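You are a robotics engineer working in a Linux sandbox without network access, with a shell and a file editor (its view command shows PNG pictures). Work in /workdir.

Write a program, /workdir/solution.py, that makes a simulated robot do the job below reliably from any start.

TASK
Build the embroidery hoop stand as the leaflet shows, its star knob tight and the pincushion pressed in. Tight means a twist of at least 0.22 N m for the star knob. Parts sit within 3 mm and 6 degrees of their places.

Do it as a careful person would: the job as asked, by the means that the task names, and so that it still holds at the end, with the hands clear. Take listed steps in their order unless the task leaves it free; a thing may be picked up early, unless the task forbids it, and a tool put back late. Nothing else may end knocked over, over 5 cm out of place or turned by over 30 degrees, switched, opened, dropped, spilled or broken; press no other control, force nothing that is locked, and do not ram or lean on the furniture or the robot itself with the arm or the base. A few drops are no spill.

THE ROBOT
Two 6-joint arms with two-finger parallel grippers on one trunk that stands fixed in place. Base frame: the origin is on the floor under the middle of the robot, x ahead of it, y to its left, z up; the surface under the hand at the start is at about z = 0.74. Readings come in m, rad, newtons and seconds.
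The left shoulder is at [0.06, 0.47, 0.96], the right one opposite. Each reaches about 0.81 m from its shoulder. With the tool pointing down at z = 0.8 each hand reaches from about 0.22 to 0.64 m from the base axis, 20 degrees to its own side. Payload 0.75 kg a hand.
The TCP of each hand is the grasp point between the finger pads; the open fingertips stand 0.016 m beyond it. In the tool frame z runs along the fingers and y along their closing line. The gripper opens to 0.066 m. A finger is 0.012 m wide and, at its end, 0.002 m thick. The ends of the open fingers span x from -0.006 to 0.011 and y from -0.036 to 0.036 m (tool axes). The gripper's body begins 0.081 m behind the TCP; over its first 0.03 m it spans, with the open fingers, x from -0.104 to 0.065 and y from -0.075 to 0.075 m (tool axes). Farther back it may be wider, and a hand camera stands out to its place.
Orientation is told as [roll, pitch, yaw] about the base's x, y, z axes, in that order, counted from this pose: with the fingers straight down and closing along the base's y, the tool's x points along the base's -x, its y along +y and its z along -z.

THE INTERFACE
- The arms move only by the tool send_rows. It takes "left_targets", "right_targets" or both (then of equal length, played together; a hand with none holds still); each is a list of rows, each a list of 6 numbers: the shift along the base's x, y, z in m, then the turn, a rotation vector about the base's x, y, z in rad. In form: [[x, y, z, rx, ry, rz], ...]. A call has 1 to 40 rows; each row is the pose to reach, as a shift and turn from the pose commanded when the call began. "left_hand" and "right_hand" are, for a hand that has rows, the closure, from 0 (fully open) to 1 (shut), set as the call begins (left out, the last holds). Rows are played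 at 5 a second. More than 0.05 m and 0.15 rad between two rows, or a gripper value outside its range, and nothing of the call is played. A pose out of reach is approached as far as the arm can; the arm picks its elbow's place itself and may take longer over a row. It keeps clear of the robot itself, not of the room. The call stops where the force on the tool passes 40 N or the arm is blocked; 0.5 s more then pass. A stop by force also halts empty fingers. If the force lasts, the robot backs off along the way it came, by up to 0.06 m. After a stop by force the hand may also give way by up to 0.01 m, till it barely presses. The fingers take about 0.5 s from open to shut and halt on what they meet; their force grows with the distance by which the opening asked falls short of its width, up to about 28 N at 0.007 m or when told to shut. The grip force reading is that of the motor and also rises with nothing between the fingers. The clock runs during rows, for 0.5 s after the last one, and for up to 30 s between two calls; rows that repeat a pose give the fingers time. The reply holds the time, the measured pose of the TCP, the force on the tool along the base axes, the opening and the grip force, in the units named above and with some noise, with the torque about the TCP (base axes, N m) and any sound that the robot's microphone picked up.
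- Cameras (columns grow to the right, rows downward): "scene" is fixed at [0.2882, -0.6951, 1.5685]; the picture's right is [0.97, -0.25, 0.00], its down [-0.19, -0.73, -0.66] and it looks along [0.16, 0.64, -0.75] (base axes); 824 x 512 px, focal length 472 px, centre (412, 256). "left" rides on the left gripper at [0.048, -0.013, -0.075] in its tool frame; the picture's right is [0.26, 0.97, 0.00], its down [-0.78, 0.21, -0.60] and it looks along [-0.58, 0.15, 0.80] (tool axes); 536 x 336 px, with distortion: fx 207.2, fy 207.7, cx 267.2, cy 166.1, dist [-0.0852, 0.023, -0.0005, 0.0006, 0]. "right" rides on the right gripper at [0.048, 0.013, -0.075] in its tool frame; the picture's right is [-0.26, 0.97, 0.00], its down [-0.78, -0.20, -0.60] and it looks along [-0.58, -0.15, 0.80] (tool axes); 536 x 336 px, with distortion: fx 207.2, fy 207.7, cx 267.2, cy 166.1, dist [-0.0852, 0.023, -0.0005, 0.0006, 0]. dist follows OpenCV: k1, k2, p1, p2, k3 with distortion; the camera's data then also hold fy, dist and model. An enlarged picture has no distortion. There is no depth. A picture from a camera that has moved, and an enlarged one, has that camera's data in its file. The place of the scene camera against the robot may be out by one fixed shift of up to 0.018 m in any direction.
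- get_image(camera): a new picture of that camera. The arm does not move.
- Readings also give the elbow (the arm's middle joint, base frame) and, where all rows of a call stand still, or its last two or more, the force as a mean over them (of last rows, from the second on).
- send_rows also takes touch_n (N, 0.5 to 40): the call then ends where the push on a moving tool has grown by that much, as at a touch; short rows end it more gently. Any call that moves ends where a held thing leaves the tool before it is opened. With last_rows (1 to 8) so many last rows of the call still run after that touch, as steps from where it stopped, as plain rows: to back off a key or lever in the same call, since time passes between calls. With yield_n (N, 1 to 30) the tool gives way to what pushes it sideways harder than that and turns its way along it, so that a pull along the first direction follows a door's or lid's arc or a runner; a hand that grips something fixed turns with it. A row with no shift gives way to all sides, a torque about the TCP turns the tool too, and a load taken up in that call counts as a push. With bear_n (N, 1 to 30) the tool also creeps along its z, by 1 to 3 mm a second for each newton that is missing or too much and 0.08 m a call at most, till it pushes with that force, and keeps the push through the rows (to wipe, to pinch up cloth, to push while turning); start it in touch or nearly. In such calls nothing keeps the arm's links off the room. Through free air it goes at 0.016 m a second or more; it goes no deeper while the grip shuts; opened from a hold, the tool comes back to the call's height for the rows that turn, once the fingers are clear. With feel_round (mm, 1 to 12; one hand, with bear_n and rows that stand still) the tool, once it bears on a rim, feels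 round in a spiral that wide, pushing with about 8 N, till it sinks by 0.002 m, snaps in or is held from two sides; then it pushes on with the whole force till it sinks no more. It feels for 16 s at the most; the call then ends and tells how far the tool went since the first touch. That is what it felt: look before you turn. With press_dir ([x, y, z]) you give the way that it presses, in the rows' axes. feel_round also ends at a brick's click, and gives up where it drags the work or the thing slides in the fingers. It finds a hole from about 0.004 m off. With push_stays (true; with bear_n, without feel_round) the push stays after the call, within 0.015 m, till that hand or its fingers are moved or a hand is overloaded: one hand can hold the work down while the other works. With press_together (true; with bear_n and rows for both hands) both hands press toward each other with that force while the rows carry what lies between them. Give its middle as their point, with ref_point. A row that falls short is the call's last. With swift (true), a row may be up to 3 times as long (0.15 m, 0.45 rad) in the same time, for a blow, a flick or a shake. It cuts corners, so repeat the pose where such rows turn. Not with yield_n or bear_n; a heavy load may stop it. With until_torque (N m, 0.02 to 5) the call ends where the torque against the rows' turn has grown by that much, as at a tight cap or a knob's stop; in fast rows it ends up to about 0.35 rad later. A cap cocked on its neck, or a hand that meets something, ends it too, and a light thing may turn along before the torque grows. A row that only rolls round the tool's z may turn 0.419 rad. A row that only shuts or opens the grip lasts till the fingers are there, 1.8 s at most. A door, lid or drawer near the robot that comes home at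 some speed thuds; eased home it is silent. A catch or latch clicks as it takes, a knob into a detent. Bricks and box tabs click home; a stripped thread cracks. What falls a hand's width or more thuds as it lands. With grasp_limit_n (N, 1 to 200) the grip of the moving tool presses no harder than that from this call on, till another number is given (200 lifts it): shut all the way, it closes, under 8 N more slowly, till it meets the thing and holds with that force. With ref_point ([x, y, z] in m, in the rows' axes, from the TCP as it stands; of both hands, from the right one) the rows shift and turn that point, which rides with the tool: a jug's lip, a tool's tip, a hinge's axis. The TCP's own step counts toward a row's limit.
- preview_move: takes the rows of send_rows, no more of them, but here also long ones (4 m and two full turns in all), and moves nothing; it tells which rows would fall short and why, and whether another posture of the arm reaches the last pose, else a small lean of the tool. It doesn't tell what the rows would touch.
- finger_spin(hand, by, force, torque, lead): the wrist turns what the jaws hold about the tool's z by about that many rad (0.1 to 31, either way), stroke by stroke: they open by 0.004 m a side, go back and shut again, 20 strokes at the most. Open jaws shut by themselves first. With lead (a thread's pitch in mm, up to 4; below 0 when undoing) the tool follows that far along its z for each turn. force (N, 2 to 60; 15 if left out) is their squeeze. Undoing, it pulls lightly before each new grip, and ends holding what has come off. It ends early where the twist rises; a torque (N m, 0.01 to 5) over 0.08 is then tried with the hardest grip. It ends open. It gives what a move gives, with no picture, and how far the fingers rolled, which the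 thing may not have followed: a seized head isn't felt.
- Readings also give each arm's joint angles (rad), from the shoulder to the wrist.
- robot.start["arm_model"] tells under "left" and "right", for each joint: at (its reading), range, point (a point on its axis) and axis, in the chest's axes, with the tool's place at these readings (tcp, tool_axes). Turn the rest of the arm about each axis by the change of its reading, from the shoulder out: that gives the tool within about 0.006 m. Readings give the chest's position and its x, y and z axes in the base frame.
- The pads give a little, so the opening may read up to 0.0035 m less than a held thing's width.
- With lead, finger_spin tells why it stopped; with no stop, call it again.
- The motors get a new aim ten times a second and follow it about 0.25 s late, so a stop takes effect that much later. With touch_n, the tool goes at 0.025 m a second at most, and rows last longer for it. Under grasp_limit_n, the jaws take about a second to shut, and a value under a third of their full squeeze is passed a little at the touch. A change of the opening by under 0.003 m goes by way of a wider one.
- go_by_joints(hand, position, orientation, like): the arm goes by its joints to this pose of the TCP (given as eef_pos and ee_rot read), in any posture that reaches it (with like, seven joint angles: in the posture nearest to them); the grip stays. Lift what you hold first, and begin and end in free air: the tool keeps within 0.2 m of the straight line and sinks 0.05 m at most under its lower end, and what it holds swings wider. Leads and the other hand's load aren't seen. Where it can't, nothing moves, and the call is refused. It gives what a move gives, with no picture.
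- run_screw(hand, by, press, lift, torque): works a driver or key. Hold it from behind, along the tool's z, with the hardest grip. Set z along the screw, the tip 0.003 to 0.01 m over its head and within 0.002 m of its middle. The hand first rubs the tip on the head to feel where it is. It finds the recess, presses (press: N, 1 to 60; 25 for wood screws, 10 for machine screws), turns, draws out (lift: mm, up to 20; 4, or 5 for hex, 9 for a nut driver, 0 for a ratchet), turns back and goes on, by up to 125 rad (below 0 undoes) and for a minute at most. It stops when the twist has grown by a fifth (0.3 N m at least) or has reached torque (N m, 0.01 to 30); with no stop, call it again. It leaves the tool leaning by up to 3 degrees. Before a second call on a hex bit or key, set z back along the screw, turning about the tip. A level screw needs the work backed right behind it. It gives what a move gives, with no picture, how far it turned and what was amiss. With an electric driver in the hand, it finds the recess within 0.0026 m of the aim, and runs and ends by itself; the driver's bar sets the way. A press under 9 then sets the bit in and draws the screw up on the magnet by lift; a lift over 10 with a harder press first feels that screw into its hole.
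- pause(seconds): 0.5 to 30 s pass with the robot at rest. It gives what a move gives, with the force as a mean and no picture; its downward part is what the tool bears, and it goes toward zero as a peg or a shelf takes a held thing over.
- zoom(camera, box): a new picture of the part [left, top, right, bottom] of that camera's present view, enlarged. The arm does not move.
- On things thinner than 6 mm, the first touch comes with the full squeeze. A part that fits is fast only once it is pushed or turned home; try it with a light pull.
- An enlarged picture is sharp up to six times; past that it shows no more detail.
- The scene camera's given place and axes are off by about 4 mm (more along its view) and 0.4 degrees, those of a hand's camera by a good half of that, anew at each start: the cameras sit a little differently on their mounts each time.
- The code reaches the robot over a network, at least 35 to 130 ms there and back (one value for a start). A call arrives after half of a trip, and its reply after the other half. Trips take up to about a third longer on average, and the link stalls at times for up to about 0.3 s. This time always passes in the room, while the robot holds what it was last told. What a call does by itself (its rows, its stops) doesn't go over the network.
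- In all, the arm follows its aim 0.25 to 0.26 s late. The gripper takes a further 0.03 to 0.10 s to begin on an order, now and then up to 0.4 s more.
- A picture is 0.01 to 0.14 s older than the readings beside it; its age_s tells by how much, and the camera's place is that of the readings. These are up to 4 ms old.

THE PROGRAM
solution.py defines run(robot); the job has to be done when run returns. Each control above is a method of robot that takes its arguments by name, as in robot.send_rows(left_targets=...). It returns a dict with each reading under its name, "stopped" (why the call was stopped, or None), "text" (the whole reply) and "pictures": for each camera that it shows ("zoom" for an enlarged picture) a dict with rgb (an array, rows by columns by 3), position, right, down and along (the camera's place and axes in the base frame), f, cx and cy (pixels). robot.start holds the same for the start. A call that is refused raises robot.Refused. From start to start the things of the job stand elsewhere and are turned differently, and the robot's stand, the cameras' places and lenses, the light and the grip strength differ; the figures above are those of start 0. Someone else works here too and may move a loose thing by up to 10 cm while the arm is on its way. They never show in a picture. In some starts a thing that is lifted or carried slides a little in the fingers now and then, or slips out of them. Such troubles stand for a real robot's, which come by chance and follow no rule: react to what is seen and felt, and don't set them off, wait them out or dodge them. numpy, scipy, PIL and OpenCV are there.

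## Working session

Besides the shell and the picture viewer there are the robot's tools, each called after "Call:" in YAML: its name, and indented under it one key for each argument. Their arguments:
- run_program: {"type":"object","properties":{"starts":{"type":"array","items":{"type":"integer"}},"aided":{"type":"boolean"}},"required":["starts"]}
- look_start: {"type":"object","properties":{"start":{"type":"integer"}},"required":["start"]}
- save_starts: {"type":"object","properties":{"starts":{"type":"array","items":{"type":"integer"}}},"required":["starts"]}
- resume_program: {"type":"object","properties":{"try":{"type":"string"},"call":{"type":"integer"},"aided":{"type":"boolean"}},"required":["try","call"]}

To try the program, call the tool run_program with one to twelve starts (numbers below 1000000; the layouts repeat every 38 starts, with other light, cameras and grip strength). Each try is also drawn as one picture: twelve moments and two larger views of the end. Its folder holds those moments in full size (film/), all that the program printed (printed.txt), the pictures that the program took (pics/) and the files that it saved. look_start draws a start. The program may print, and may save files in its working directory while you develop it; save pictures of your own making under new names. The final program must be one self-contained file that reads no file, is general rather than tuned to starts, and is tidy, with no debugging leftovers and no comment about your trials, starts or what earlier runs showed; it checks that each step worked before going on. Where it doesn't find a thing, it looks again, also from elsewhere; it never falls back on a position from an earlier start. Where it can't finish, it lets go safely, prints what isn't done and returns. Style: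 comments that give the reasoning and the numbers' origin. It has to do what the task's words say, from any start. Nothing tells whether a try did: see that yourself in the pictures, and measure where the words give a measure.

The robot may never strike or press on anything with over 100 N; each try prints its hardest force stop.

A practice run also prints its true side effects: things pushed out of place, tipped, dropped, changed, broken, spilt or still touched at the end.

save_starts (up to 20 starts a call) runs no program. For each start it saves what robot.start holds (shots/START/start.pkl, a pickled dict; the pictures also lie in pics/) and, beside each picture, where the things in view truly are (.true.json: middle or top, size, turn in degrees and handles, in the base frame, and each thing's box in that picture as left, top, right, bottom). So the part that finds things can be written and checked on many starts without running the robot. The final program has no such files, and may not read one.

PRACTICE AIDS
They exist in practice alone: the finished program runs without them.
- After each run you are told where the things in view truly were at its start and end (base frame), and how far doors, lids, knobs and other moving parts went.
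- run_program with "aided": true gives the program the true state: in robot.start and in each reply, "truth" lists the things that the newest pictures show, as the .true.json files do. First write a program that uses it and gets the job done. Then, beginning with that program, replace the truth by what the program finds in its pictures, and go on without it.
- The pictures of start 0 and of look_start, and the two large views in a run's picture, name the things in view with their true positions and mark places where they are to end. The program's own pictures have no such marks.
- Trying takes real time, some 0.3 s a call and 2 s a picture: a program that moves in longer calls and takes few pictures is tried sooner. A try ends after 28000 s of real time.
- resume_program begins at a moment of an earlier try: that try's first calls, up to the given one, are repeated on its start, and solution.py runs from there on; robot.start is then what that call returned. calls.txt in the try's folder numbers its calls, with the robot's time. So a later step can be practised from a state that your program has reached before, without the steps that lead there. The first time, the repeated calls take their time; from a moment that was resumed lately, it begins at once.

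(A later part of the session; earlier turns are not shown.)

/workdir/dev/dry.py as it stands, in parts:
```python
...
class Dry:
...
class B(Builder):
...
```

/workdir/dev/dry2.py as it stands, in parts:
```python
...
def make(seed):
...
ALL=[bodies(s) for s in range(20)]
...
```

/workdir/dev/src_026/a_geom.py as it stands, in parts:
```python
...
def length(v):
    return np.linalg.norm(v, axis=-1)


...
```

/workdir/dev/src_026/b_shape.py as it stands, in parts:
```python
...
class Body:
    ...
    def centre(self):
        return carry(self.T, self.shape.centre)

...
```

```bash
cd /workdir; cat src/i_plan.py
```

```text
# ---------------------------------------------------------------- choosing hands, grips and places

class Grip:
    """A way to hold a part: hold is the tool's pose in the part's frame."""

    def __init__(self, at, bearing, width, tilt, cost=0.0, skew=0, spare=10):
        """at (mm) is where the fingers pinch and how low their tips go; skew turns the jaws against the part."""
        R = tool_pose(0, bearing * DEG, tilt * DEG)[:3, :3] @ turn(EZ * skew * DEG)
        z, x0, x1, _, _ = FINGER[0]
        lowest = min(R[2] @ (x0, 0, z), R[2] @ (x1, 0, z))
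        self.hold = pose(R, (at - np.r_[R[:2] @ ((x0 + x1) / 2, 0, z - 3), lowest]) * MM)
        self.width = width * MM
        self.widest = (width + 12 * abs(np.sin(skew * DEG))) / np.cos(skew * DEG) * MM  # the pads are 12 mm wide
        self.opening = max(self.width + spare * MM, self.widest + 0.6 * spare * MM)  # the least that gets round it
        self.cost = cost


def grips(name, sites, tilts, skews=(0,)):
    """The grips at sites (place, bearing, width, cost) in which the open gripper clears the part itself."""
    found = [Grip(np.array(at), bearing, width, tilt, cost + (tilt / 30) ** 2, skew)  # leaning fingers bear on less
             for at, bearing, width, cost in sites for tilt in tilts for skew in skews]
    return [grip for grip in found if grip.opening < OPEN
            and SHAPES[name].distance(carry(grip.hold, gripper_skin(round(grip.opening / MM))[:, :3])).min() > 0]


@functools.lru_cache(None)
def rough_grips(name, skew):
    """Grips from all round, and askew: good enough to carry a part, though not to fit it."""
    sites = [((0, 0, z), 0, 14, 0) for z in range(12, 75, 12)] if name == "leg" else SITES[name]
    kit = grips(name, sites, range(-150, 151, 15), {skew, -skew})
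    for grip in kit:
        grip.cost = length(carry(grip.hold, TIPS) - SHAPES[name].centre) / (20 * MM)
    return kit


def rim_sites(radius, angles, height, width):
    return [(radius * heading(a * DEG) + height * EZ, a + side, width, 0) for a in angles for side in (90, -90)]


# Beside the notch, where an arm is whole; farther out or less deep only if need be.
ARM_SITES = [((x, 0, z), bearing, 32, (x > 30) + (z > 2)) for x in (28, 42) for z in (2, 7) for bearing in (0, 180)]
SITES = {
    "base": [((*POST, 30), a, 18 if a % 180 else 12, 0) for a in range(0, 360, 90)],
    "spool": [((0, 0, 18), 0, 25.5, 0)],
    "pincushion": [((0, 0, 16), 0, 39.5, 0)],
    "column": [((0, 0, 16), 0, 41.6, 0)],
    "dark arm": ARM_SITES,
    "pale arm": ARM_SITES,
    "washer": [((0, 0, 1.2), 0, 27.2, 0)],
    "knob": [((0, 0, 6.5), 0, 37, 0)],
    "leg": [((0, 0, 45), 0, 14, 0)],
    "inner hoop": rim_sites(72.5, (25, 45, 65), 5, 7),
    "outer hoop": rim_sites(79.9, range(-60, 241, 15), 6, 6.2),
}
GRIPS = {name: grips(name, sites, range(-40, 41, 10) if "hoop" in name else (*range(-80, 81, 10), -55, -45, 45, 55))
         for name, sites in SITES.items()}
# The one grip in which the wrist can spin the knob: upright, and on its axis.
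SPINNING = Grip(np.array([0, 0, 6]), 0, 37, 0)
SPINNING.hold[:2, 3] = 0
# How many turns about its axis leave a part as it was; the others count as round.
FOLDS = {"base": 1, "dark arm": 2, "pale arm": 2, "inner hoop": 4, "outer hoop": 1}
ROLLERS = ("spool", "pincushion", "column", "knob", "leg")  # these can rest on their sides
REGRIP_COST = 4.0  # as much as leaning the fingers by 60 degrees
ELBOW_ROOM = {"board": 8, "dark arm": 25, "pale arm": 25}  # mm beside the base; fingers get at the others with 14
STROKE = 2.75  # rad each way, within the wrist's roll
BACK_OFF = pose(at=-0.06 * EZ)  # takes one hand's fingers clear of the other's
UPRIGHT_REACH = 0.565  # from the shoulder: upper arm and forearm, less room for corrections

Options = collections.namedtuple("Options", "kit cost tools")  # cost and tool pose for each hand and each grip of the kit
Carry = collections.namedtuple("Carry", "cost hand grip pick put seat")
NO_CARRY = Carry(np.inf, *[None] * 5)


class Seat(Body):
    """Where a part is to go (mm).

    gates are the heights above that at which it meets a tip or a rim. short is
    the height at which the fingers have to let go, and slack how high it may
    come to rest.
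    """

    span = 0  # how far from the part's axis its gates lie, if one can catch without the others

    def __init__(self, on, at, gates=(), yaw=0.0, short=0, slack=2, attitude=np.eye(4)):
        super().__init__("seat", local=upright(np.multiply(at, MM), yaw) @ attitude, parent=on)
        self.gates, self.short, self.slack = np.multiply(gates, MM), short * MM, slack * MM
        self.headroom = max(self.gates, default=0) - self.short + 10 * MM


def alike(part, T):
    """The poses that cannot be told from T."""
    n = FOLDS.get(part.name, 24)
    return np.array([T @ upright(0, 2 * np.pi * k / n) for k in range(n)])


def nearest_alike(part, T, near):
    step = 2 * np.pi / FOLDS.get(part.name, 1e6)
    M = T[:3, :3].T @ near[:3, :3]
    return T @ upright(0, step * round(np.arctan2(M[1, 0] - M[0, 1], M[0, 0] + M[1, 1]) / step))


def overturned(part):
    return part.parent is None and STEEPEST.get(part.name) == 180 and tilt_of(part.T) > 80 * DEG


def flip(part):
    """What turns the part end over end."""
    return pose(turn(EX * np.pi), 2 * part.shape.centre[2] * EZ)


def way_out(tools):
    """The direction nearest to upward in which open fingers slide off a part."""
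    closing = tools[..., :3, 1]
    return unit(EZ - closing * closing[..., 2:])


def gaps(shape, poses, other):
    """The distance of the shape, at each of a stack of poses, from another body."""
    relative, small, large = inverse(other.T) @ poses, shape, other.shape
    if small.radius > large.radius:
        relative, small, large = np.linalg.inv(relative), large, small
    return large.distance(carry(relative, small.few).reshape(-1, 3)).reshape(-1, len(small.few)).min(1)


class Planner(Finder):
    """Works out which hand takes a thing, how, and by way of which places."""

    def __init__(self, robot):
        super().__init__(robot)
        self.fumbles = []  # tool poses at which a grip has failed

    def rate(self, hand, tools, width, obstacles):
        """The cost of going to each of the tool poses with the jaws this far open, and away again."""
        out, skin = way_out(tools), gripper_skin(round(width / MM))
        cost = hand.strain(tools) + 0.5 * hand.strain(shifted(tools, 15 * MM * out)) \
            + np.where(np.abs(tools[:, 2, 1]) < 0.55, 6 * tools[:, 2, 1] ** 2, np.inf)
        for fumble in self.fumbles:  # rather try 20 degrees or 25 mm from there
            cost += 1.5 * np.exp(-(((tools - fumble) * [2, 2, 2, 40]) ** 2).sum((1, 2)))
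        for lift in (0, 0.02, 0.05, 0.09):
            live = np.flatnonzero(cost < np.inf)
            if not len(live) or not obstacles:
                break
            above = hand.raised(shifted(tools[live], min(lift, 0.05) * out[live]), max(lift - 0.05, 0))
            room = self.clearance(above, skin, obstacles)
            cost[live] += np.where(room > 0, 0.5 * np.exp(-np.abs(room) / (4 * MM)), np.inf)
            if lift == 0:  # better where the jaws can also open wide
                cost[live] += self.clearance(above, gripper_skin(round(width / MM) + 12), obstacles) < 0
        return cost

    def options(self, part, seat=None, roughly=False, kit=None):
        """For each hand and grip, the cost and the best tool pose with the part on the seat, or where it is.

        Roughly, only the arms' reach is looked at.
        """
        T, headroom = (shifted(seat.T, seat.short * EZ), seat.headroom) if seat else (part.T, 0)
        kit, obstacles = kit or GRIPS[part.name], [] if roughly else self.standing(part)
        tools = alike(part, T)[None] @ np.array([grip.hold for grip in kit])[:, None]
        flat = tools.reshape(-1, 4, 4)
        cost = np.array([self.rate(hand, flat, kit[-1].opening, obstacles) + 0.5 * hand.strain(shifted(flat, headroom * EZ))
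                         for hand in self.hands]).reshape(2, len(kit), -1)
        if seat is None and part.parent in self.hands:
            cost[:] = np.inf
            cost[self.hands.index(part.parent), [grip is part.parent.grip for grip in kit]] = 0
        return Options(kit, cost.min(2), tools[np.arange(len(kit)), cost.argmin(2)])

    def pickings(self, part):
        """The options for taking a part; one with like ends that lies on its side can be stood on either."""

        def cost(local):
            part.local = local
            return (self.options(part).cost + [grip.cost for grip in GRIPS[part.name]]).min()

        if part.name in ("spool", "column", "washer", "leg") and part.parent is None and tilt_of(part.T) > 55 * DEG:
            part.local = min(part.local, part.local @ flip(part), key=cost)
        return self.options(part)

    def best_carry(self, source, target, seat):
        """The best hand and grip that two sets of options share."""
        cost = source.cost + target.cost + [grip.cost for grip in source.kit]
        h, g = np.unravel_index(cost.argmin(), cost.shape)
        return Carry(cost[h, g], self.hands[h], source.kit[g], source.tools[h, g], target.tools[h, g], seat)

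    def on_table(self, P):
        """How far each set of points lies within each side of the part of the table that is known to be there and clear."""
        known = np.vstack([board.points for board in self.all("board")])
        x, y = P[..., 0], P[..., 1]
        return np.stack([x - self.brink[0] - self.brink[1] * y, known[:, 0].max() - x,
                         y - known[:, 1].min() + 0.05, known[:, 1].max() + 0.05 - y], -1).min(-2)

    def rests(self, part, avoid=(), tilt=0.0):
        """Free places where the part can be set down: an upright leg needs a hole, the others level ground."""
        others = self.standing(part) + list(avoid)
        if part.name == "leg" and not tilt:
            seats = [Seat(on, at, [TENONS["leg"]]) for on, at in self.holes]
            return [seat for seat in seats if all(length(leg.T[:3, 3] - seat.T[:3, 3]) > 10 * MM for leg in self.all("leg"))]
        R = turn(EX * tilt)
        attitude = pose(R, (0, -R[1, 2] * part.shape.centre[2], -(part.shape.points @ R[2]).min()))
        places = grid(np.linspace(0.25, 0.62, 24), np.linspace(-0.55, 0.55, 68), [TABLE_Z] * (3 if part.name in FOLDS else 1))
        yaws = np.random.default_rng(0).integers(8, size=len(places)) * 45 * DEG + yaw_of(self.all("board")[0].T)
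        spots = np.array(list(map(upright, places, yaws)))
        core = carry(spots, carry(attitude, part.shape.few) * [0.75, 0.75, 0] + 10 * MM * EZ)  # the rest may overhang
        free = self.on_table(core).min(1) > (30 if tilt else 10) * MM
        for body in sorted(others, key=lambda body: body.name not in SLABS):
            upon = (body.distance(core.reshape(-1, 3)).reshape(len(spots), -1).max(1) < -5 * MM) \
                & (body.name in SLABS and body not in avoid)
            spots[upon, 2, 3] += SLABS.get(body.name, 0) * MM
            room = ELBOW_ROOM.get(part.name, 14) + 5 if body in avoid else 14
            free &= upon | (gaps(part.shape, spots @ attitude, body) > room * MM)
        return [Seat(None, T[:3, 3] / MM, yaw=yaw_of(T), attitude=attitude) for T in spots[free]]

    def cheapest(self, rests, move_to, best=NO_CARRY):
        """The best of the moves to the rests, looking closely only at those that are roughly good."""
        for move in sorted((move_to(rest, True) for rest in rests), key=lambda move: move.cost)[:150]:
            if move.cost + 0.5 < best.cost:
                best = min(best, move_to(move.seat, False), key=lambda move: move.cost)
        return best

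    def plan(self, part, seat, regrip_cost=REGRIP_COST):
        """The first carry of the cheapest way to the seat, if need be by way of a resting place."""
        source, target = self.pickings(part), self.options(part, seat)
        direct = self.best_carry(source, target, seat)

        def by_way_of(rest, roughly):
            between = self.options(part, rest, roughly)
            first = self.best_carry(source, between, rest)
            return first._replace(cost=first.cost + regrip_cost + self.best_carry(between, target, seat).cost)

        if direct.cost <= regrip_cost + source.cost.min() + target.cost.min():
            return direct
        return self.cheapest(self.rests(part), by_way_of, direct)

    def plan_aside(self, part, avoid):
        """The carry to a resting place clear of the base's poses to avoid, if it can be within reach of the post's hand."""
        source, post = self.pickings(part), carry([*self.all("base"), *avoid][-1].T, np.r_[POST, 0] * MM)
        nearer = np.argmin([length(hand.shoulder - post) for hand in self.hands])

        def aside(rest, roughly):
            there = self.options(part, rest, roughly)
            move, onward = self.best_carry(source, there, rest), there.cost[nearer] + [grip.cost for grip in there.kit]
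            return move._replace(cost=move.cost + onward.min(initial=2 * REGRIP_COST) + 3 * abs(rest.T[1, 3]))

        move = self.cheapest(self.rests(part, avoid), aside)
        stuck = move.cost == np.inf and part.parent in self.hands  # from wherever it is put, it can be taken anew
        return self.plan_aside(part, ()) if stuck and avoid else move

    def plan_rescue(self, part, seat, kit):
        """The carry that takes a part by any grip of the kit, and lays it down where it can be taken to the seat."""
        few = (self.options(part, kit=kit).cost + [grip.cost for grip in kit]).min(0).argsort()[:6]
        source = self.options(part, kit=[kit[g] for g in few])
        if source.cost.min() == np.inf:
            return NO_CARRY
        onward = [grip.cost for grip in GRIPS[part.name]] + (self.options(part, seat).cost.clip(0, 20) if seat else np.zeros(1))

        def laid(rest, roughly):
            move = self.best_carry(source, self.options(part, rest, roughly, source.kit), rest)
            return move._replace(cost=move.cost + (self.options(part, rest, roughly).cost + onward).min())

        tilts = [90] if part.name == "leg" else [0, 90] if part.name in ROLLERS else [0] if "hoop" in part.name else [0, 180]
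        return self.cheapest([rest for tilt in tilts for rest in self.rests(part, self.all("base"), tilt * DEG)], laid)

    def plan_roll(self, part):
        """The carry that draws a lying part off what it has rolled against, with the fingertips astride it."""
        r, others = GRIPS[part.name][0].width / MM / 2, self.standing(part)
        kit = [Grip(np.array([-0.8 * r * k, 0, share * part.shape.high[2] / MM]), 0, 1.2 * r, k * tilt, spare=0)
               for share in (0.2, 0.45, 0.7) for k in (1, -1) for tilt in range(60, 121, 15)]
        source = self.options(part, kit=kit)
        goals = [Seat(None, shift, attitude=part.T) for shift in grid(*[range(-40, 41, 10)] * 2, [0]) if length(shift) > 15]
        ways = shifted(part.T, np.linspace(2 * MM * EZ, [(goal.T - part.T)[:3, 3] + 2 * MM * EZ for goal in goals], 4))
        room = np.min([gaps(part.shape, stage, body) for stage in ways[1:] for body in others]
                      + [self.on_table(carry(ways[-1], part.shape.few)).min(1) - 10 * MM], 0)

        def rolled(goal, roughly):
            move = self.best_carry(source, self.options(part, goal, roughly, kit), goal)
            return move._replace(cost=move.cost + self.options(part, goal, roughly, rough_grips(part.name, 0)[::2]).cost.min())

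        return self.cheapest(itertools.compress(goals, room > -MM), rolled)

    def plan_slide(self, base, for_spinning):
        """The base's way to where its post is within reach, and the parts that lie in that way.

        The knob can only be spun by a hand that stands upright over the post.
        Beyond that, the less either hand has to lean its fingers, the better.
        """
        moves = grid(np.arange(-0.2, 0.011, 0.01), np.arange(-0.1, 0.101, 0.005), [0], [0], [0], np.arange(-28, 29, 14) * DEG)
        post = base.T @ pose(at=np.r_[POST, 0] * MM)
        reach = np.array([length((post[:3, 3] + moves[:, :3] - hand.root)[:, :2]) for hand in self.hands])
        cost = for_spinning * 1000 * np.maximum(reach - UPRIGHT_REACH, 0).min(0) \
            + 200 * (np.maximum(reach - 0.54, 0) ** 2).sum(0) + length(moves * [10, 10, 0, 0, 0, 3]) + (length(moves) > MM)
        ways = np.array([[nudged(post, k * move) for move in moves] for k in (0.35, 0.7, 1)]) @ inverse(post) @ base.T
        margins = np.minimum(self.on_table(base.points) - MM, 5 * MM)
        cost[(self.on_table(carry(ways[-1], base.shape.few)) < margins).any(1)] = np.inf
        crowded = {}
        for body in self.standing(base):
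            wanted = min(ELBOW_ROOM.get(body.name, 14) * MM, gaps(base.shape, base.T[None], body)[0] - MM)
            crowded[body] = np.min([gaps(base.shape, stage, body) for stage in ways], 0) < wanted
            cost[crowded[body]] += REGRIP_COST if body.name in GRIPS else np.inf
        best = cost.argmin()
        #D log('slide', moves[best], 'cost %.1f' % cost[best], 'reach', reach[:, best], [b.name for b in crowded if crowded[b][best]])
        return [Body("base", base.shape, T) for T in (base.T, *ways[:, best])], [body for body in crowded if crowded[body][best]]

    def plan_spin(self, knob):
        """The upright grip on the knob, with the wrist wound back for a stroke."""
        tools = alike(knob, upright(knob.T[:3, 3])) @ SPINNING.hold
        hand = min(self.hands, key=lambda hand: hand.strain(tools).min())
        tool = tools[np.abs(hand.joints_for(tools)[:, 5] + STROKE).argmin()]
        return Carry(hand.strain(tools).min(), hand, SPINNING, tool, tool, None)

    def plan_hold(self, handle, motion=np.eye(4)):
        """How to hold the base by its post, or by a part on it, all through a motion."""
        kit = GRIPS[handle.name]
        tools = (alike(handle, handle.T)[:, None] @ np.array([grip.hold for grip in kit])).reshape(-1, 4, 4)
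        cost = np.array([self.rate(hand, tools, kit[-1].opening, self.standing(handle)) + hand.strain(motion @ tools)
                         for hand in self.hands]) + np.resize([grip.cost for grip in kit], len(tools))
        h, i = np.unravel_index(cost.argmin(), cost.shape)
        return Carry(cost[h, i], self.hands[h], kit[i % len(kit)], tools[i], motion @ tools[i], None)

    def plan_handover(self, part, seat):
        """The carries of one hand that lifts the part, by its foot if it is overturned, and of the other that takes it over."""
        kit, giving, picks = self.options(part, Seat(part, 0, attitude=flip(part)) if overturned(part) else None)
        taking = self.options(part, seat).cost if seat else np.full_like(giving, np.inf)
        taking = taking.clip(0, REGRIP_COST) if overturned(part) else taking  # the right way up, it can be set down
        giving, taking = (cost + [grip.cost for grip in kit] for cost in (giving, taking))
        shut, wide = gripper_skin(round(kit[0].width / MM))[::2], gripper_skin(66)[::2]
        best = NO_CARRY, None
        for h, (giver, taker) in enumerate((self.hands, self.hands[::-1])):
            places = grid([0.34, 0.42], [1.04, 1.12, 1.2], range(30, 121, 30), range(30, 91, 15), range(0, 360, 45))
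            takes = np.array([tool_pose((x, 0, z), np.sign(giver.shoulder[1]) * bearing * DEG, tilt * DEG) @ upright(0, roll * DEG)
                              for x, z, bearing, tilt, roll in places])
            reaching = taker.strain(takes) + taker.strain(takes @ BACK_OFF)
            takes, reaching = takes[reaching < 4], reaching[reaching < 4]
            pairs = sorted(np.ndenumerate(giving[h][:, None] + taking[1 - h]), key=lambda pair: pair[1])
            for ((g, k), least), spun in itertools.product(pairs, alike(part, np.eye(4))):
                if least + 0.5 >= best[0].cost:
                    break
                facing = inverse(part.T @ spun @ kit[k].hold) @ picks[h, g]  # the giver, in the taker's axes
                room = (cdist(carry(facing, shut[:, :3]), wide[:, :3]) - shut[:, 3:] - wide[:, 3]).min()
                if room > 5 * MM:
                    offers = takes @ facing
                    cost = least + 20 * MM / room + reaching + giver.strain(offers) + giver.strain(offers @ BACK_OFF)
                    i = cost.argmin()
                    if cost[i] < best[0].cost:
                        best = Carry(cost[i], giver, kit[g], picks[h, g], offers[i], None), Carry(0, taker, kit[k], takes[i], None, None)
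        return best

    def hemmed_in(self, part):
        """Round parts can be taken from any side, but a cross arm may lie too close along a board."""
        return part.name.endswith("arm") and not overturned(part) and self.options(part).cost.min() > 4

    def plan_shove(self, arm):
        """The hand, the tool pose and the shift that draw a cross arm into the open, by shut fingertips in its slot."""
        shifts, others = grid(*[np.arange(-0.05, 0.051, 0.0025)] * 2, [0]), self.standing(arm)
        spots = shifted(upright((*arm.centre[:2], TABLE_Z), yaw_of(arm.T)), shifts)
        room = np.min([gaps(arm.shape, spots, body) for body in others] + [self.on_table(spots[:, None, :3, 3]).min(1)], 0)
        goal = spots[np.argmax(np.minimum(room, 22 * MM) - 0.1 * length(shifts))]
        depth = (8 if arm.name == "pale arm" else 2) * MM  # 5 to 6 mm into the slot
        start, end = carry(arm.T, (depth + 4 * MM) * EZ) - 4 * MM * EZ, carry(goal, depth * EZ)
        along = yaw_of(arm.T) / DEG + 90 * (arm.name == "pale arm")  # the tips only fit along the slot's long side
        pokes = [Grip(0, along + side + skew, 0, tilt, abs(skew) / 10 + (tilt / 21) ** 2)
                 for side in (0, 180) for skew in (-25, 0, 25) for tilt in (-30, -15, 0, 15, 30, 45)]
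        holds = np.array([poke.hold for poke in pokes])
        cost = np.array([sum(self.rate(hand, shifted(holds, at), 0, others) for at in (start, end)) for hand in self.hands]) \
            + [poke.cost for poke in pokes]
        if cost.min() == np.inf:
            raise Lost(f"no hand gets at the {arm.name}")
        h, i = np.unravel_index(cost.argmin(), cost.shape)
        return self.hands[h], shifted(holds[i], start), end - start
```

```bash
cd /workdir; cat dev/dry2.py; cat dev/dry.sh; cd dev; (time OMP_NUM_THREADS=1 python dry2.py 29 -v 2>&1 | tail -30) 2>&1
```

```text
"""Dry runs on made-up layouts: boards and base from the seen ones, loose parts strewn anew."""
from dry import *
def make(seed):
    g=np.random.default_rng(seed); st=int(g.integers(20)); r=Dry(st); r.width=0; c=B(r); r.hands=c.hands; c.story=[]
    old=bodies(st); brink=min(min(b.points[:,0].min() for b in old)-.003,np.mean([b.centre[0] for b in old if b.name=='board'])-.19)
    mid=lambda bs:np.mean([b.centre for b in bs if b.name=='board'],0)
    things=[b for b in old if b.name in('board','leg','outer hoop') or (b.name=='pincushion' and abs(b.T[2,3]-.746)<.002)]
    for b in sorted([b for b in old if b not in things],key=lambda b:-b.shape.radius):
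        for k in range(400):
            o=ALL[int(g.integers(20))]; src=[x for x in o if x.name==b.name or (k%2 and {x.name,b.name}<={'spool','column','washer','knob'})]; src=src[int(g.integers(len(src)))]
            at=src.centre-mid(o)+mid(old)+g.normal(size=3)*.015; T=upright((*at[:2],TABLE_Z),yaw_of(src.T)+g.normal()*.25)
            if b.name!='base' and any(x.name=='board' and x.distance(carry(T,b.shape.few*[.6,.6,0]+.008*EZ)).max()<0 for x in things): T=shifted(T,.016*EZ)
            P=carry(T,b.shape.points)
            if P[:,0].min()>brink+.003 and P[:,0].max()<brink+.37 and all(gaps(b.shape,shifted(T,.004*EZ)[None],x)[0]>(.003 if x.name=='board' else .012) for x in things): break
        else: return make(seed+100000)
        b.local=T; things.append(b)
    d=g.normal(size=3)*[.015,.025,0]
    for b in things: b.local=shifted(b.T,d)
    c.things=things; c.fence(); c.mark_leg_board(); c.brink=np.array([brink+d[0],0])
    for h in c.hands: h.errors=g.normal(size=22)*.9; h.note(h.reply)
    return c
ALL=[bodies(s) for s in range(20)]
if __name__=='__main__':
  for seed in [int(a) for a in sys.argv[1:] if a!='-v']:
    c=make(seed); t=time.time()
    try: c.build()
    except Lost as e: c.story.append('LOST '+str(e))
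    except Exception as e:
        import traceback; c.story.append('EXC '+traceback.format_exc()[-300:])
    odd=[x for x in c.story if x[:3].isupper() or '*' in x or ('/' in x and float(x.split('/')[-1])>5)]
    print(seed,'t=%.0f cpu %.0f:'%(c.robot.r['time_s'],time.time()-t),', '.join(c.story if '-v' in sys.argv else odd[:9]+odd[9:][-2:]),flush=True)
cd /workdir/dev; export OMP_NUM_THREADS=1; (python dry.py 0 1 2 3 4 5 6 7 8 9 > /tmp/a 2>&1 &  python dry.py 10 11 12 13 14 15 16 17 18 19 > /tmp/b 2>&1; wait); cat /tmp/a /tmp/b | sed -E 's/, [a-z ]+ [LR][0-9]+\/[012]\b//g; s/calls [0-9]+ pics [0-9]+//'
     push 20 [-0.4, 0.8, 0.0] None [344.59 -81.68 769.46]
     pulled [-0.    0.01  7.  ] [-0.4, 0.8, 0.0]
     base 0.0 0.0
== carry column cost 0.5 right tilt 20 from [ 0.39 -0.42  0.74] to [0.39 0.05 0.76] gates call 74 t 0
       approach lean 0.02 after 0
   at grip [ 0.    0.02 -0.01 -0.02  0.03 -0.02] open 64
   gripped 41.6 of 41.6 [ 0.    0.03 -0.02 -0.03  0.04 -0.04] t 194.19999999999993
   spot 1.58 [0.01 0.18 0.08]
       approach lean 0.25 after 0
       approach lean 0.66 after 0
== carry dark arm cost 0.4 left tilt 0 from [0.4  0.28 0.76] to [0.39 0.05 0.8 ] gates call 93 t 0
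       approach lean 0.07 after 0
   at grip [ 0.03 -0.03 -0.02 -0.03  0.1   0.03] open 54
   gripped 32.0 of 32.0 [ 0.04 -0.04 -0.03 -0.05  0.12  0.06] t 242.4
   spot 1.60 [-0.24  0.01  0.1 ]
       approach lean 0.26 after 0
       approach lean 0.68 after 0
== carry pale arm cost 0.7 left tilt 10 from [0.35 0.24 0.76] to [0.39 0.05 0.8 ] gates call 110 t 0
       approach lean 0.06 after 0
   at grip [ 0.02 -0.03 -0.02 -0.02  0.08  0.03] open 54
   gripped 32.0 of 32.0 [ 0.03 -0.04 -0.03 -0.05  0.1   0.07] t 290.4000000000001
   spot 1.67 [ 0.03 -0.24  0.1 ]
       approach lean 0.27 after 0
       approach lean 0.69 after 0
       approach lean 0.04 after 1
== carry washer cost inf left tilt 80 from [ 0.62 -0.1   0.74] to [0.39 0.05 0.81] gates call 127 t 0
== rescue washer inf None
== rescue washer inf None
== rescue washer inf None
29 t=320 cpu 10: slide [-0.1 -0.   0. ] [0.53 0.61], pale a* L0/2, slide [-0.1 -0.   0. ] [0.53 0.61], knob* L10/1, slide [-0.1 -0.   0. ] [0.53 0.61], spool R0/0, pincus R0/0, column R20/0, dark a L0/0, pale a L10/1, washer L80/inf, RESCUE, LOST no hand gets the washer to its place

real	0m11.213s
user	0m10.184s
sys	0m0.910s
```

```bash
cd /workdir; cat src/f_cell.py
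```

```text
# ---------------------------------------------------------------- two arms among things

@functools.lru_cache(None)
def gripper_skin(width):
    """Points all over the gripper (opening in mm), each with the clearance that it needs."""
    inside = grid(*[np.arange(a + 3 * MM, b, 14 * MM) for a, b in zip(PALM.low, PALM.high)])
    depth = -PALM.distance(inside)
    points = np.vstack([shape.points + EY * k * width / 2 * MM for k in (1, -1) for shape in FINGER_PIECES[k]]
                       + [PALM.points, inside[(depth > 0) & (depth < 14 * MM)]])
    size = np.select([points[:, 2:] > 0, points[:, 2:] > -40 * MM], [3 * MM, 7 * MM], 14 * MM)
    points = points[np.unique(np.c_[(points / size).round(), size], axis=0, return_index=True)[1]]
    z, x0, x1, _, y = FINGER[0]
    points = np.vstack([points, grid([x0, x1], [-width / 2 - y, width / 2 + y], [z]) * MM])
    return np.c_[points, np.interp(points[:, 2] / MM, [-80, -15, 14], [8, 2, 0.5]) * MM]


# Balls of about 45 mm radius that cover the gripper, for keeping the arms apart.
GRIPPER_BALLS = np.array([(0, 25, -15), (0, -25, -15), (10, 50, -85), (10, -50, -85), (35, 0, -85),
                          (-70, 0, -110), (0, 0, -140)]) * MM


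class Cell:
    """The two hands, the fixed camera and the things whose places are known."""

    def __init__(self, robot):
        self.robot = robot
        self.hands = []
        self.hands += [Hand(robot, side, self.hands) for side in ("left", "right")]
        self.scene = Body("scene", local=camera_pose(robot.start["pictures"]["scene"]))
        self.things, self.no_go = [], []
        self.astray = []  # a thing that is being looked for and what it carries, where they last were

    def other(self, hand):
        return self.hands[hand is self.hands[0]]

    @property
    def blockers(self):
        return self.things + self.hands[0].pieces + self.hands[1].pieces

    def snap(self, camera, points=None):
        """An enlarged picture that frames the points, or the camera's whole view."""
        lens = self.robot.start["pictures"][camera.name]
        size = np.array(lens["rgb"].shape[1::-1])
        middle, half = size / 2, size / 2
        if points is not None:
            Q = carry(inverse(camera.T), points)
            xy = Q[:, :2] / np.maximum(Q[:, 2:], 5 * MM)
            r2 = np.minimum((xy ** 2).sum(1, keepdims=True), 3)
            k1, k2 = lens.get("dist", (0, 0))[:2]
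            uv = np.clip(lens["f"] * xy * (1 + k1 * r2 + k2 * r2 ** 2) + [lens["cx"], lens["cy"]], 0, size)
            half = size / 2 * np.clip(1.15 * (np.ptp(uv, axis=0) / size).max(), 1 / 6, 1)
            middle = np.clip((uv.min(0) + uv.max(0)) / 2, half, size - half)
        box = [int(round(v)) for v in (*(middle - half), *(middle + half))]
        return View(self.robot.zoom(camera=camera.name, box=box)["pictures"]["zoom"], camera)

    def keep(self, view):
        """Make the view independent of where the arms go next."""
        for hand in self.hands:
            for piece in hand.pieces[view.camera is hand.camera:]:
                view.cover(piece.points)
            shoulder, elbow, wrist = hand.links(hand.q)
            limbs = [(shoulder - 0.2 * EZ, shoulder, 0.09), (shoulder, elbow, 0.055), (elbow, wrist, 0.045)]
            for a, b, radius in limbs if view.camera is not hand.camera else ():
                ball = radius * unit(grid(*[(-1, 0, 1)] * 3))
                view.cover(np.vstack([a + ball, b + ball]))
        if view.camera.parent:
            view.camera = Body(view.camera.name, local=view.camera.local, parent=Body("hand", local=view.camera.parent.T))
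        return view

    def all(self, name):
        return [body for body in self.things if body.name == name]

    def family(self, root):
        """A thing, followed by all that it carries."""
        return [root] + [body for body in self.things if root in body.chain()[1:]]

    def standing(self, *but):
        """The things that no hand holds."""
        return [body for body in self.things if not set(body.chain()) & {*but, *self.hands}]

    def skin(self, hand):
        skin = gripper_skin(round(hand.width / MM))
        if hand.held is None:
            return skin
        load = carry(hand.held.local, hand.held.shape.points[::2])
        return np.vstack([skin, np.c_[load, np.zeros(len(load))]])

    def clearance(self, tools, skin, bodies):
        """For each of a stack of tool poses, the room to spare round the skin (20 mm at most)."""
        P = carry(tools, skin[:, :3]).reshape(-1, 3)
        x, y, z = P.T.copy()
        room, least, most = z - TABLE_Z, P.min(0), P.max(0)
        for body in bodies + self.no_go + self.astray:
            points = body.points
            low, high = points.min(0) - 25 * MM, points.max(0) + 25 * MM
            if (low < most).all() and (high > least).all():
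                near = np.flatnonzero((z < high[2]) & (x > low[0]) & (x < high[0]) & (y > low[1]) & (y < high[1]))
                room[near] = np.minimum(room[near], body.distance(P[near]))
        return np.minimum((room.reshape(len(tools), -1) - skin[:, 3]).min(1), 20 * MM)

    def balls(self, hand, T):
        shoulder, elbow, wrist = hand.links(hand.joints(T))
        balls = [np.linspace(shoulder, elbow, 7), np.linspace(elbow, wrist, 7), carry(T, GRIPPER_BALLS)]
        if hand.held:
            shape = hand.held.shape
            core = shape.centre + (shape.points[::12] - shape.centre) * max(1 - 35 * MM / shape.radius, 0)
            balls.append(carry(T @ hand.held.local, core))
        return np.vstack(balls)

    def arms_apart(self, hand, T, other_T=None):
        other = self.other(hand)
        theirs = self.balls(other, other.T if other_T is None else other_T)
        return length(self.balls(hand, T)[:, None] - theirs).min() - 90 * MM

    def leeway(self, hand, route):
        """Below zero if the route comes within 20 mm of the other arm, unless the hand is that near already."""
        return min(self.arms_apart(hand, tool) for tool in route) - min(20 * MM, self.arms_apart(hand, hand.T) - 5 * MM)

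    def route(self, hand, T):
        """Poses that lead up, across above the tallest thing, and down to T."""
        skin = self.skin(hand)[:, :3]
        ceiling = max([TABLE_Z + 0.1] + [body.points[:, 2].max() for body in self.standing() + self.astray]) + 22 * MM

        def climb(tool):
            lack = max(ceiling - (skin @ tool[2, :3]).min() - tool[2, 3], 0)
            return [hand.raised(tool, lift) for lift in np.linspace(0, lack, int(np.ceil(lack / 0.03)) + 1)]

        def across(a, b):
            # Rows may shift 0.05 m and turn 0.15 rad; the joints' shares can add up.
            swivel = 10 * length(twist_between(hand.tool(a), hand.tool(a + (b - a) / 10))[3:])
            n = int(max(np.abs(b - a)[:3].max() / 0.09, swivel / 0.13)) + 1
            return [climb(hand.truly(q, hand.errors))[-1] for q in np.linspace(a, b, n + 1)[1:]]

        up, down = climb(hand.T), climb(T)[::-1]
        a, b = hand.joints_for(up[-1]), hand.joints_for(down[0])
        direct = up[1:] + across(a, b)[:-1] + down
        if self.leeway(hand, direct) > 0:
            return direct
        # Else the waist swings only while the arm is drawn in.
        drawn_in, reaching = sorted((a, b), key=lambda q: length((hand.tool(q)[:3, 3] - hand.shoulder)[:2]))
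        corner = np.r_[reaching[0], drawn_in[1:]]
        return max(direct, up[1:] + across(a, corner) + across(corner, b)[:-1] + down, key=lambda way: self.leeway(hand, way))

    def travel(self, hand, T, **options):
        if self.leeway(hand, self.route(hand, T)) < 0:
            self.retire(self.other(hand))
        self.fly(hand, self.route(hand, T), **options)

    def fly(self, hand, route, **options):
        hand.drift = np.eye(4)
        hand.follow(route, **options)

    def retire(self, hand):
        """Draw the hand back towards its own shoulder, out of the other's way."""
        waist = np.clip(hand.q[0], -0.7, 0.7)
        T = tool_pose(hand.shoulder + 0.24 * heading(waist) + 0.03 * EZ, waist - np.clip(hand.q[5], -1, 1), 0.2)
        self.fly(hand, self.route(hand, T))

    def unblock_scene(self, hand, points):
        """Fold the arm up where it hides the fewest of the points from the fixed camera."""
        eye, out = self.scene.T[:3, 3], np.sign(hand.shoulder[1])
        sights = unit(points - eye)

        def cost(T):
            aside = length(np.cross((self.balls(hand, T) - eye)[:, None], sights)).min(0)
            return (aside < 55 * MM).mean() + 0.01 * abs(hand.joints(T)[0])

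        self.travel(hand, min((hand.tool(np.array([out * waist, lean, 1.55 - lean, 0, 1.4, 0]))
                               for waist in (0, 0.6, 1.2, 1.8) for lean in (-0.5, -0.2, 0.05)), key=cost))
```

```bash
cd /workdir/dev; cat > t.py <<'E'
from dry2 import *
import collections
D=collections.defaultdict(list)
c=make(0)
for s in range(20):
    r=Dry(s); c=B(r)
    for b in ALL[s]:
        if b.name in('board',): continue
        D[b.name].append(min(length((b.centre-h.shoulder)[:2]) for h in c.hands))
for k,v in D.items(): print(k,np.round(sorted(v)[-6:],3))
c=make(29)
for b in c.things: print(b.name,b.centre.round(3),round(min(length((b.centre-h.shoulder)[:2]) for h in c.hands),3))
E
OMP_NUM_THREADS=1 python t.py
```

```text
base [0.64 0.64 0.65 0.65 0.66 0.67]
column [0.46 0.49 0.5  0.56 0.72 0.72]
dark arm [0.5  0.5  0.52 0.53 0.54 0.61]
pale arm [0.39 0.42 0.44 0.48 0.51 0.63]
washer [0.53 0.55 0.58 0.61 0.64 0.7 ]
spool [0.45 0.46 0.46 0.5  0.53 0.57]
inner hoop [0.56 0.57 0.57 0.57 0.59 0.61]
outer hoop [0.56 0.56 0.56 0.56 0.63 0.64]
leg [0.52 0.52 0.55 0.55 0.59 0.59]
knob [0.48 0.49 0.5  0.51 0.54 0.61]
pincushion [0.52 0.53 0.54 0.55 0.73 0.74]
outer hoop [ 0.55 -0.24  0.76] 0.542
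leg [ 0.43 -0.14  0.79] 0.494
leg [ 0.43 -0.2   0.79] 0.457
leg [ 0.43 -0.26  0.79] 0.424
leg [ 0.43 -0.32  0.79] 0.399
pincushion [ 0.55 -0.23  0.77] 0.54
board [0.48 0.26 0.75] 0.467
board [ 0.49 -0.23  0.75] 0.491
base [0.49 0.02 0.79] 0.622
inner hoop [0.58 0.25 0.76] 0.563
dark arm [0.4  0.28 0.76] 0.393
pale arm [0.35 0.23 0.76] 0.378
column [ 0.39 -0.42  0.76] 0.334
spool [ 0.32 -0.32  0.76] 0.3
knob [ 0.34 -0.02  0.75] 0.529
washer [ 0.62 -0.1   0.74] 0.674
peg [ 0.37 -0.2   0.76] 0.409
peg [ 0.37 -0.32  0.76] 0.344
```

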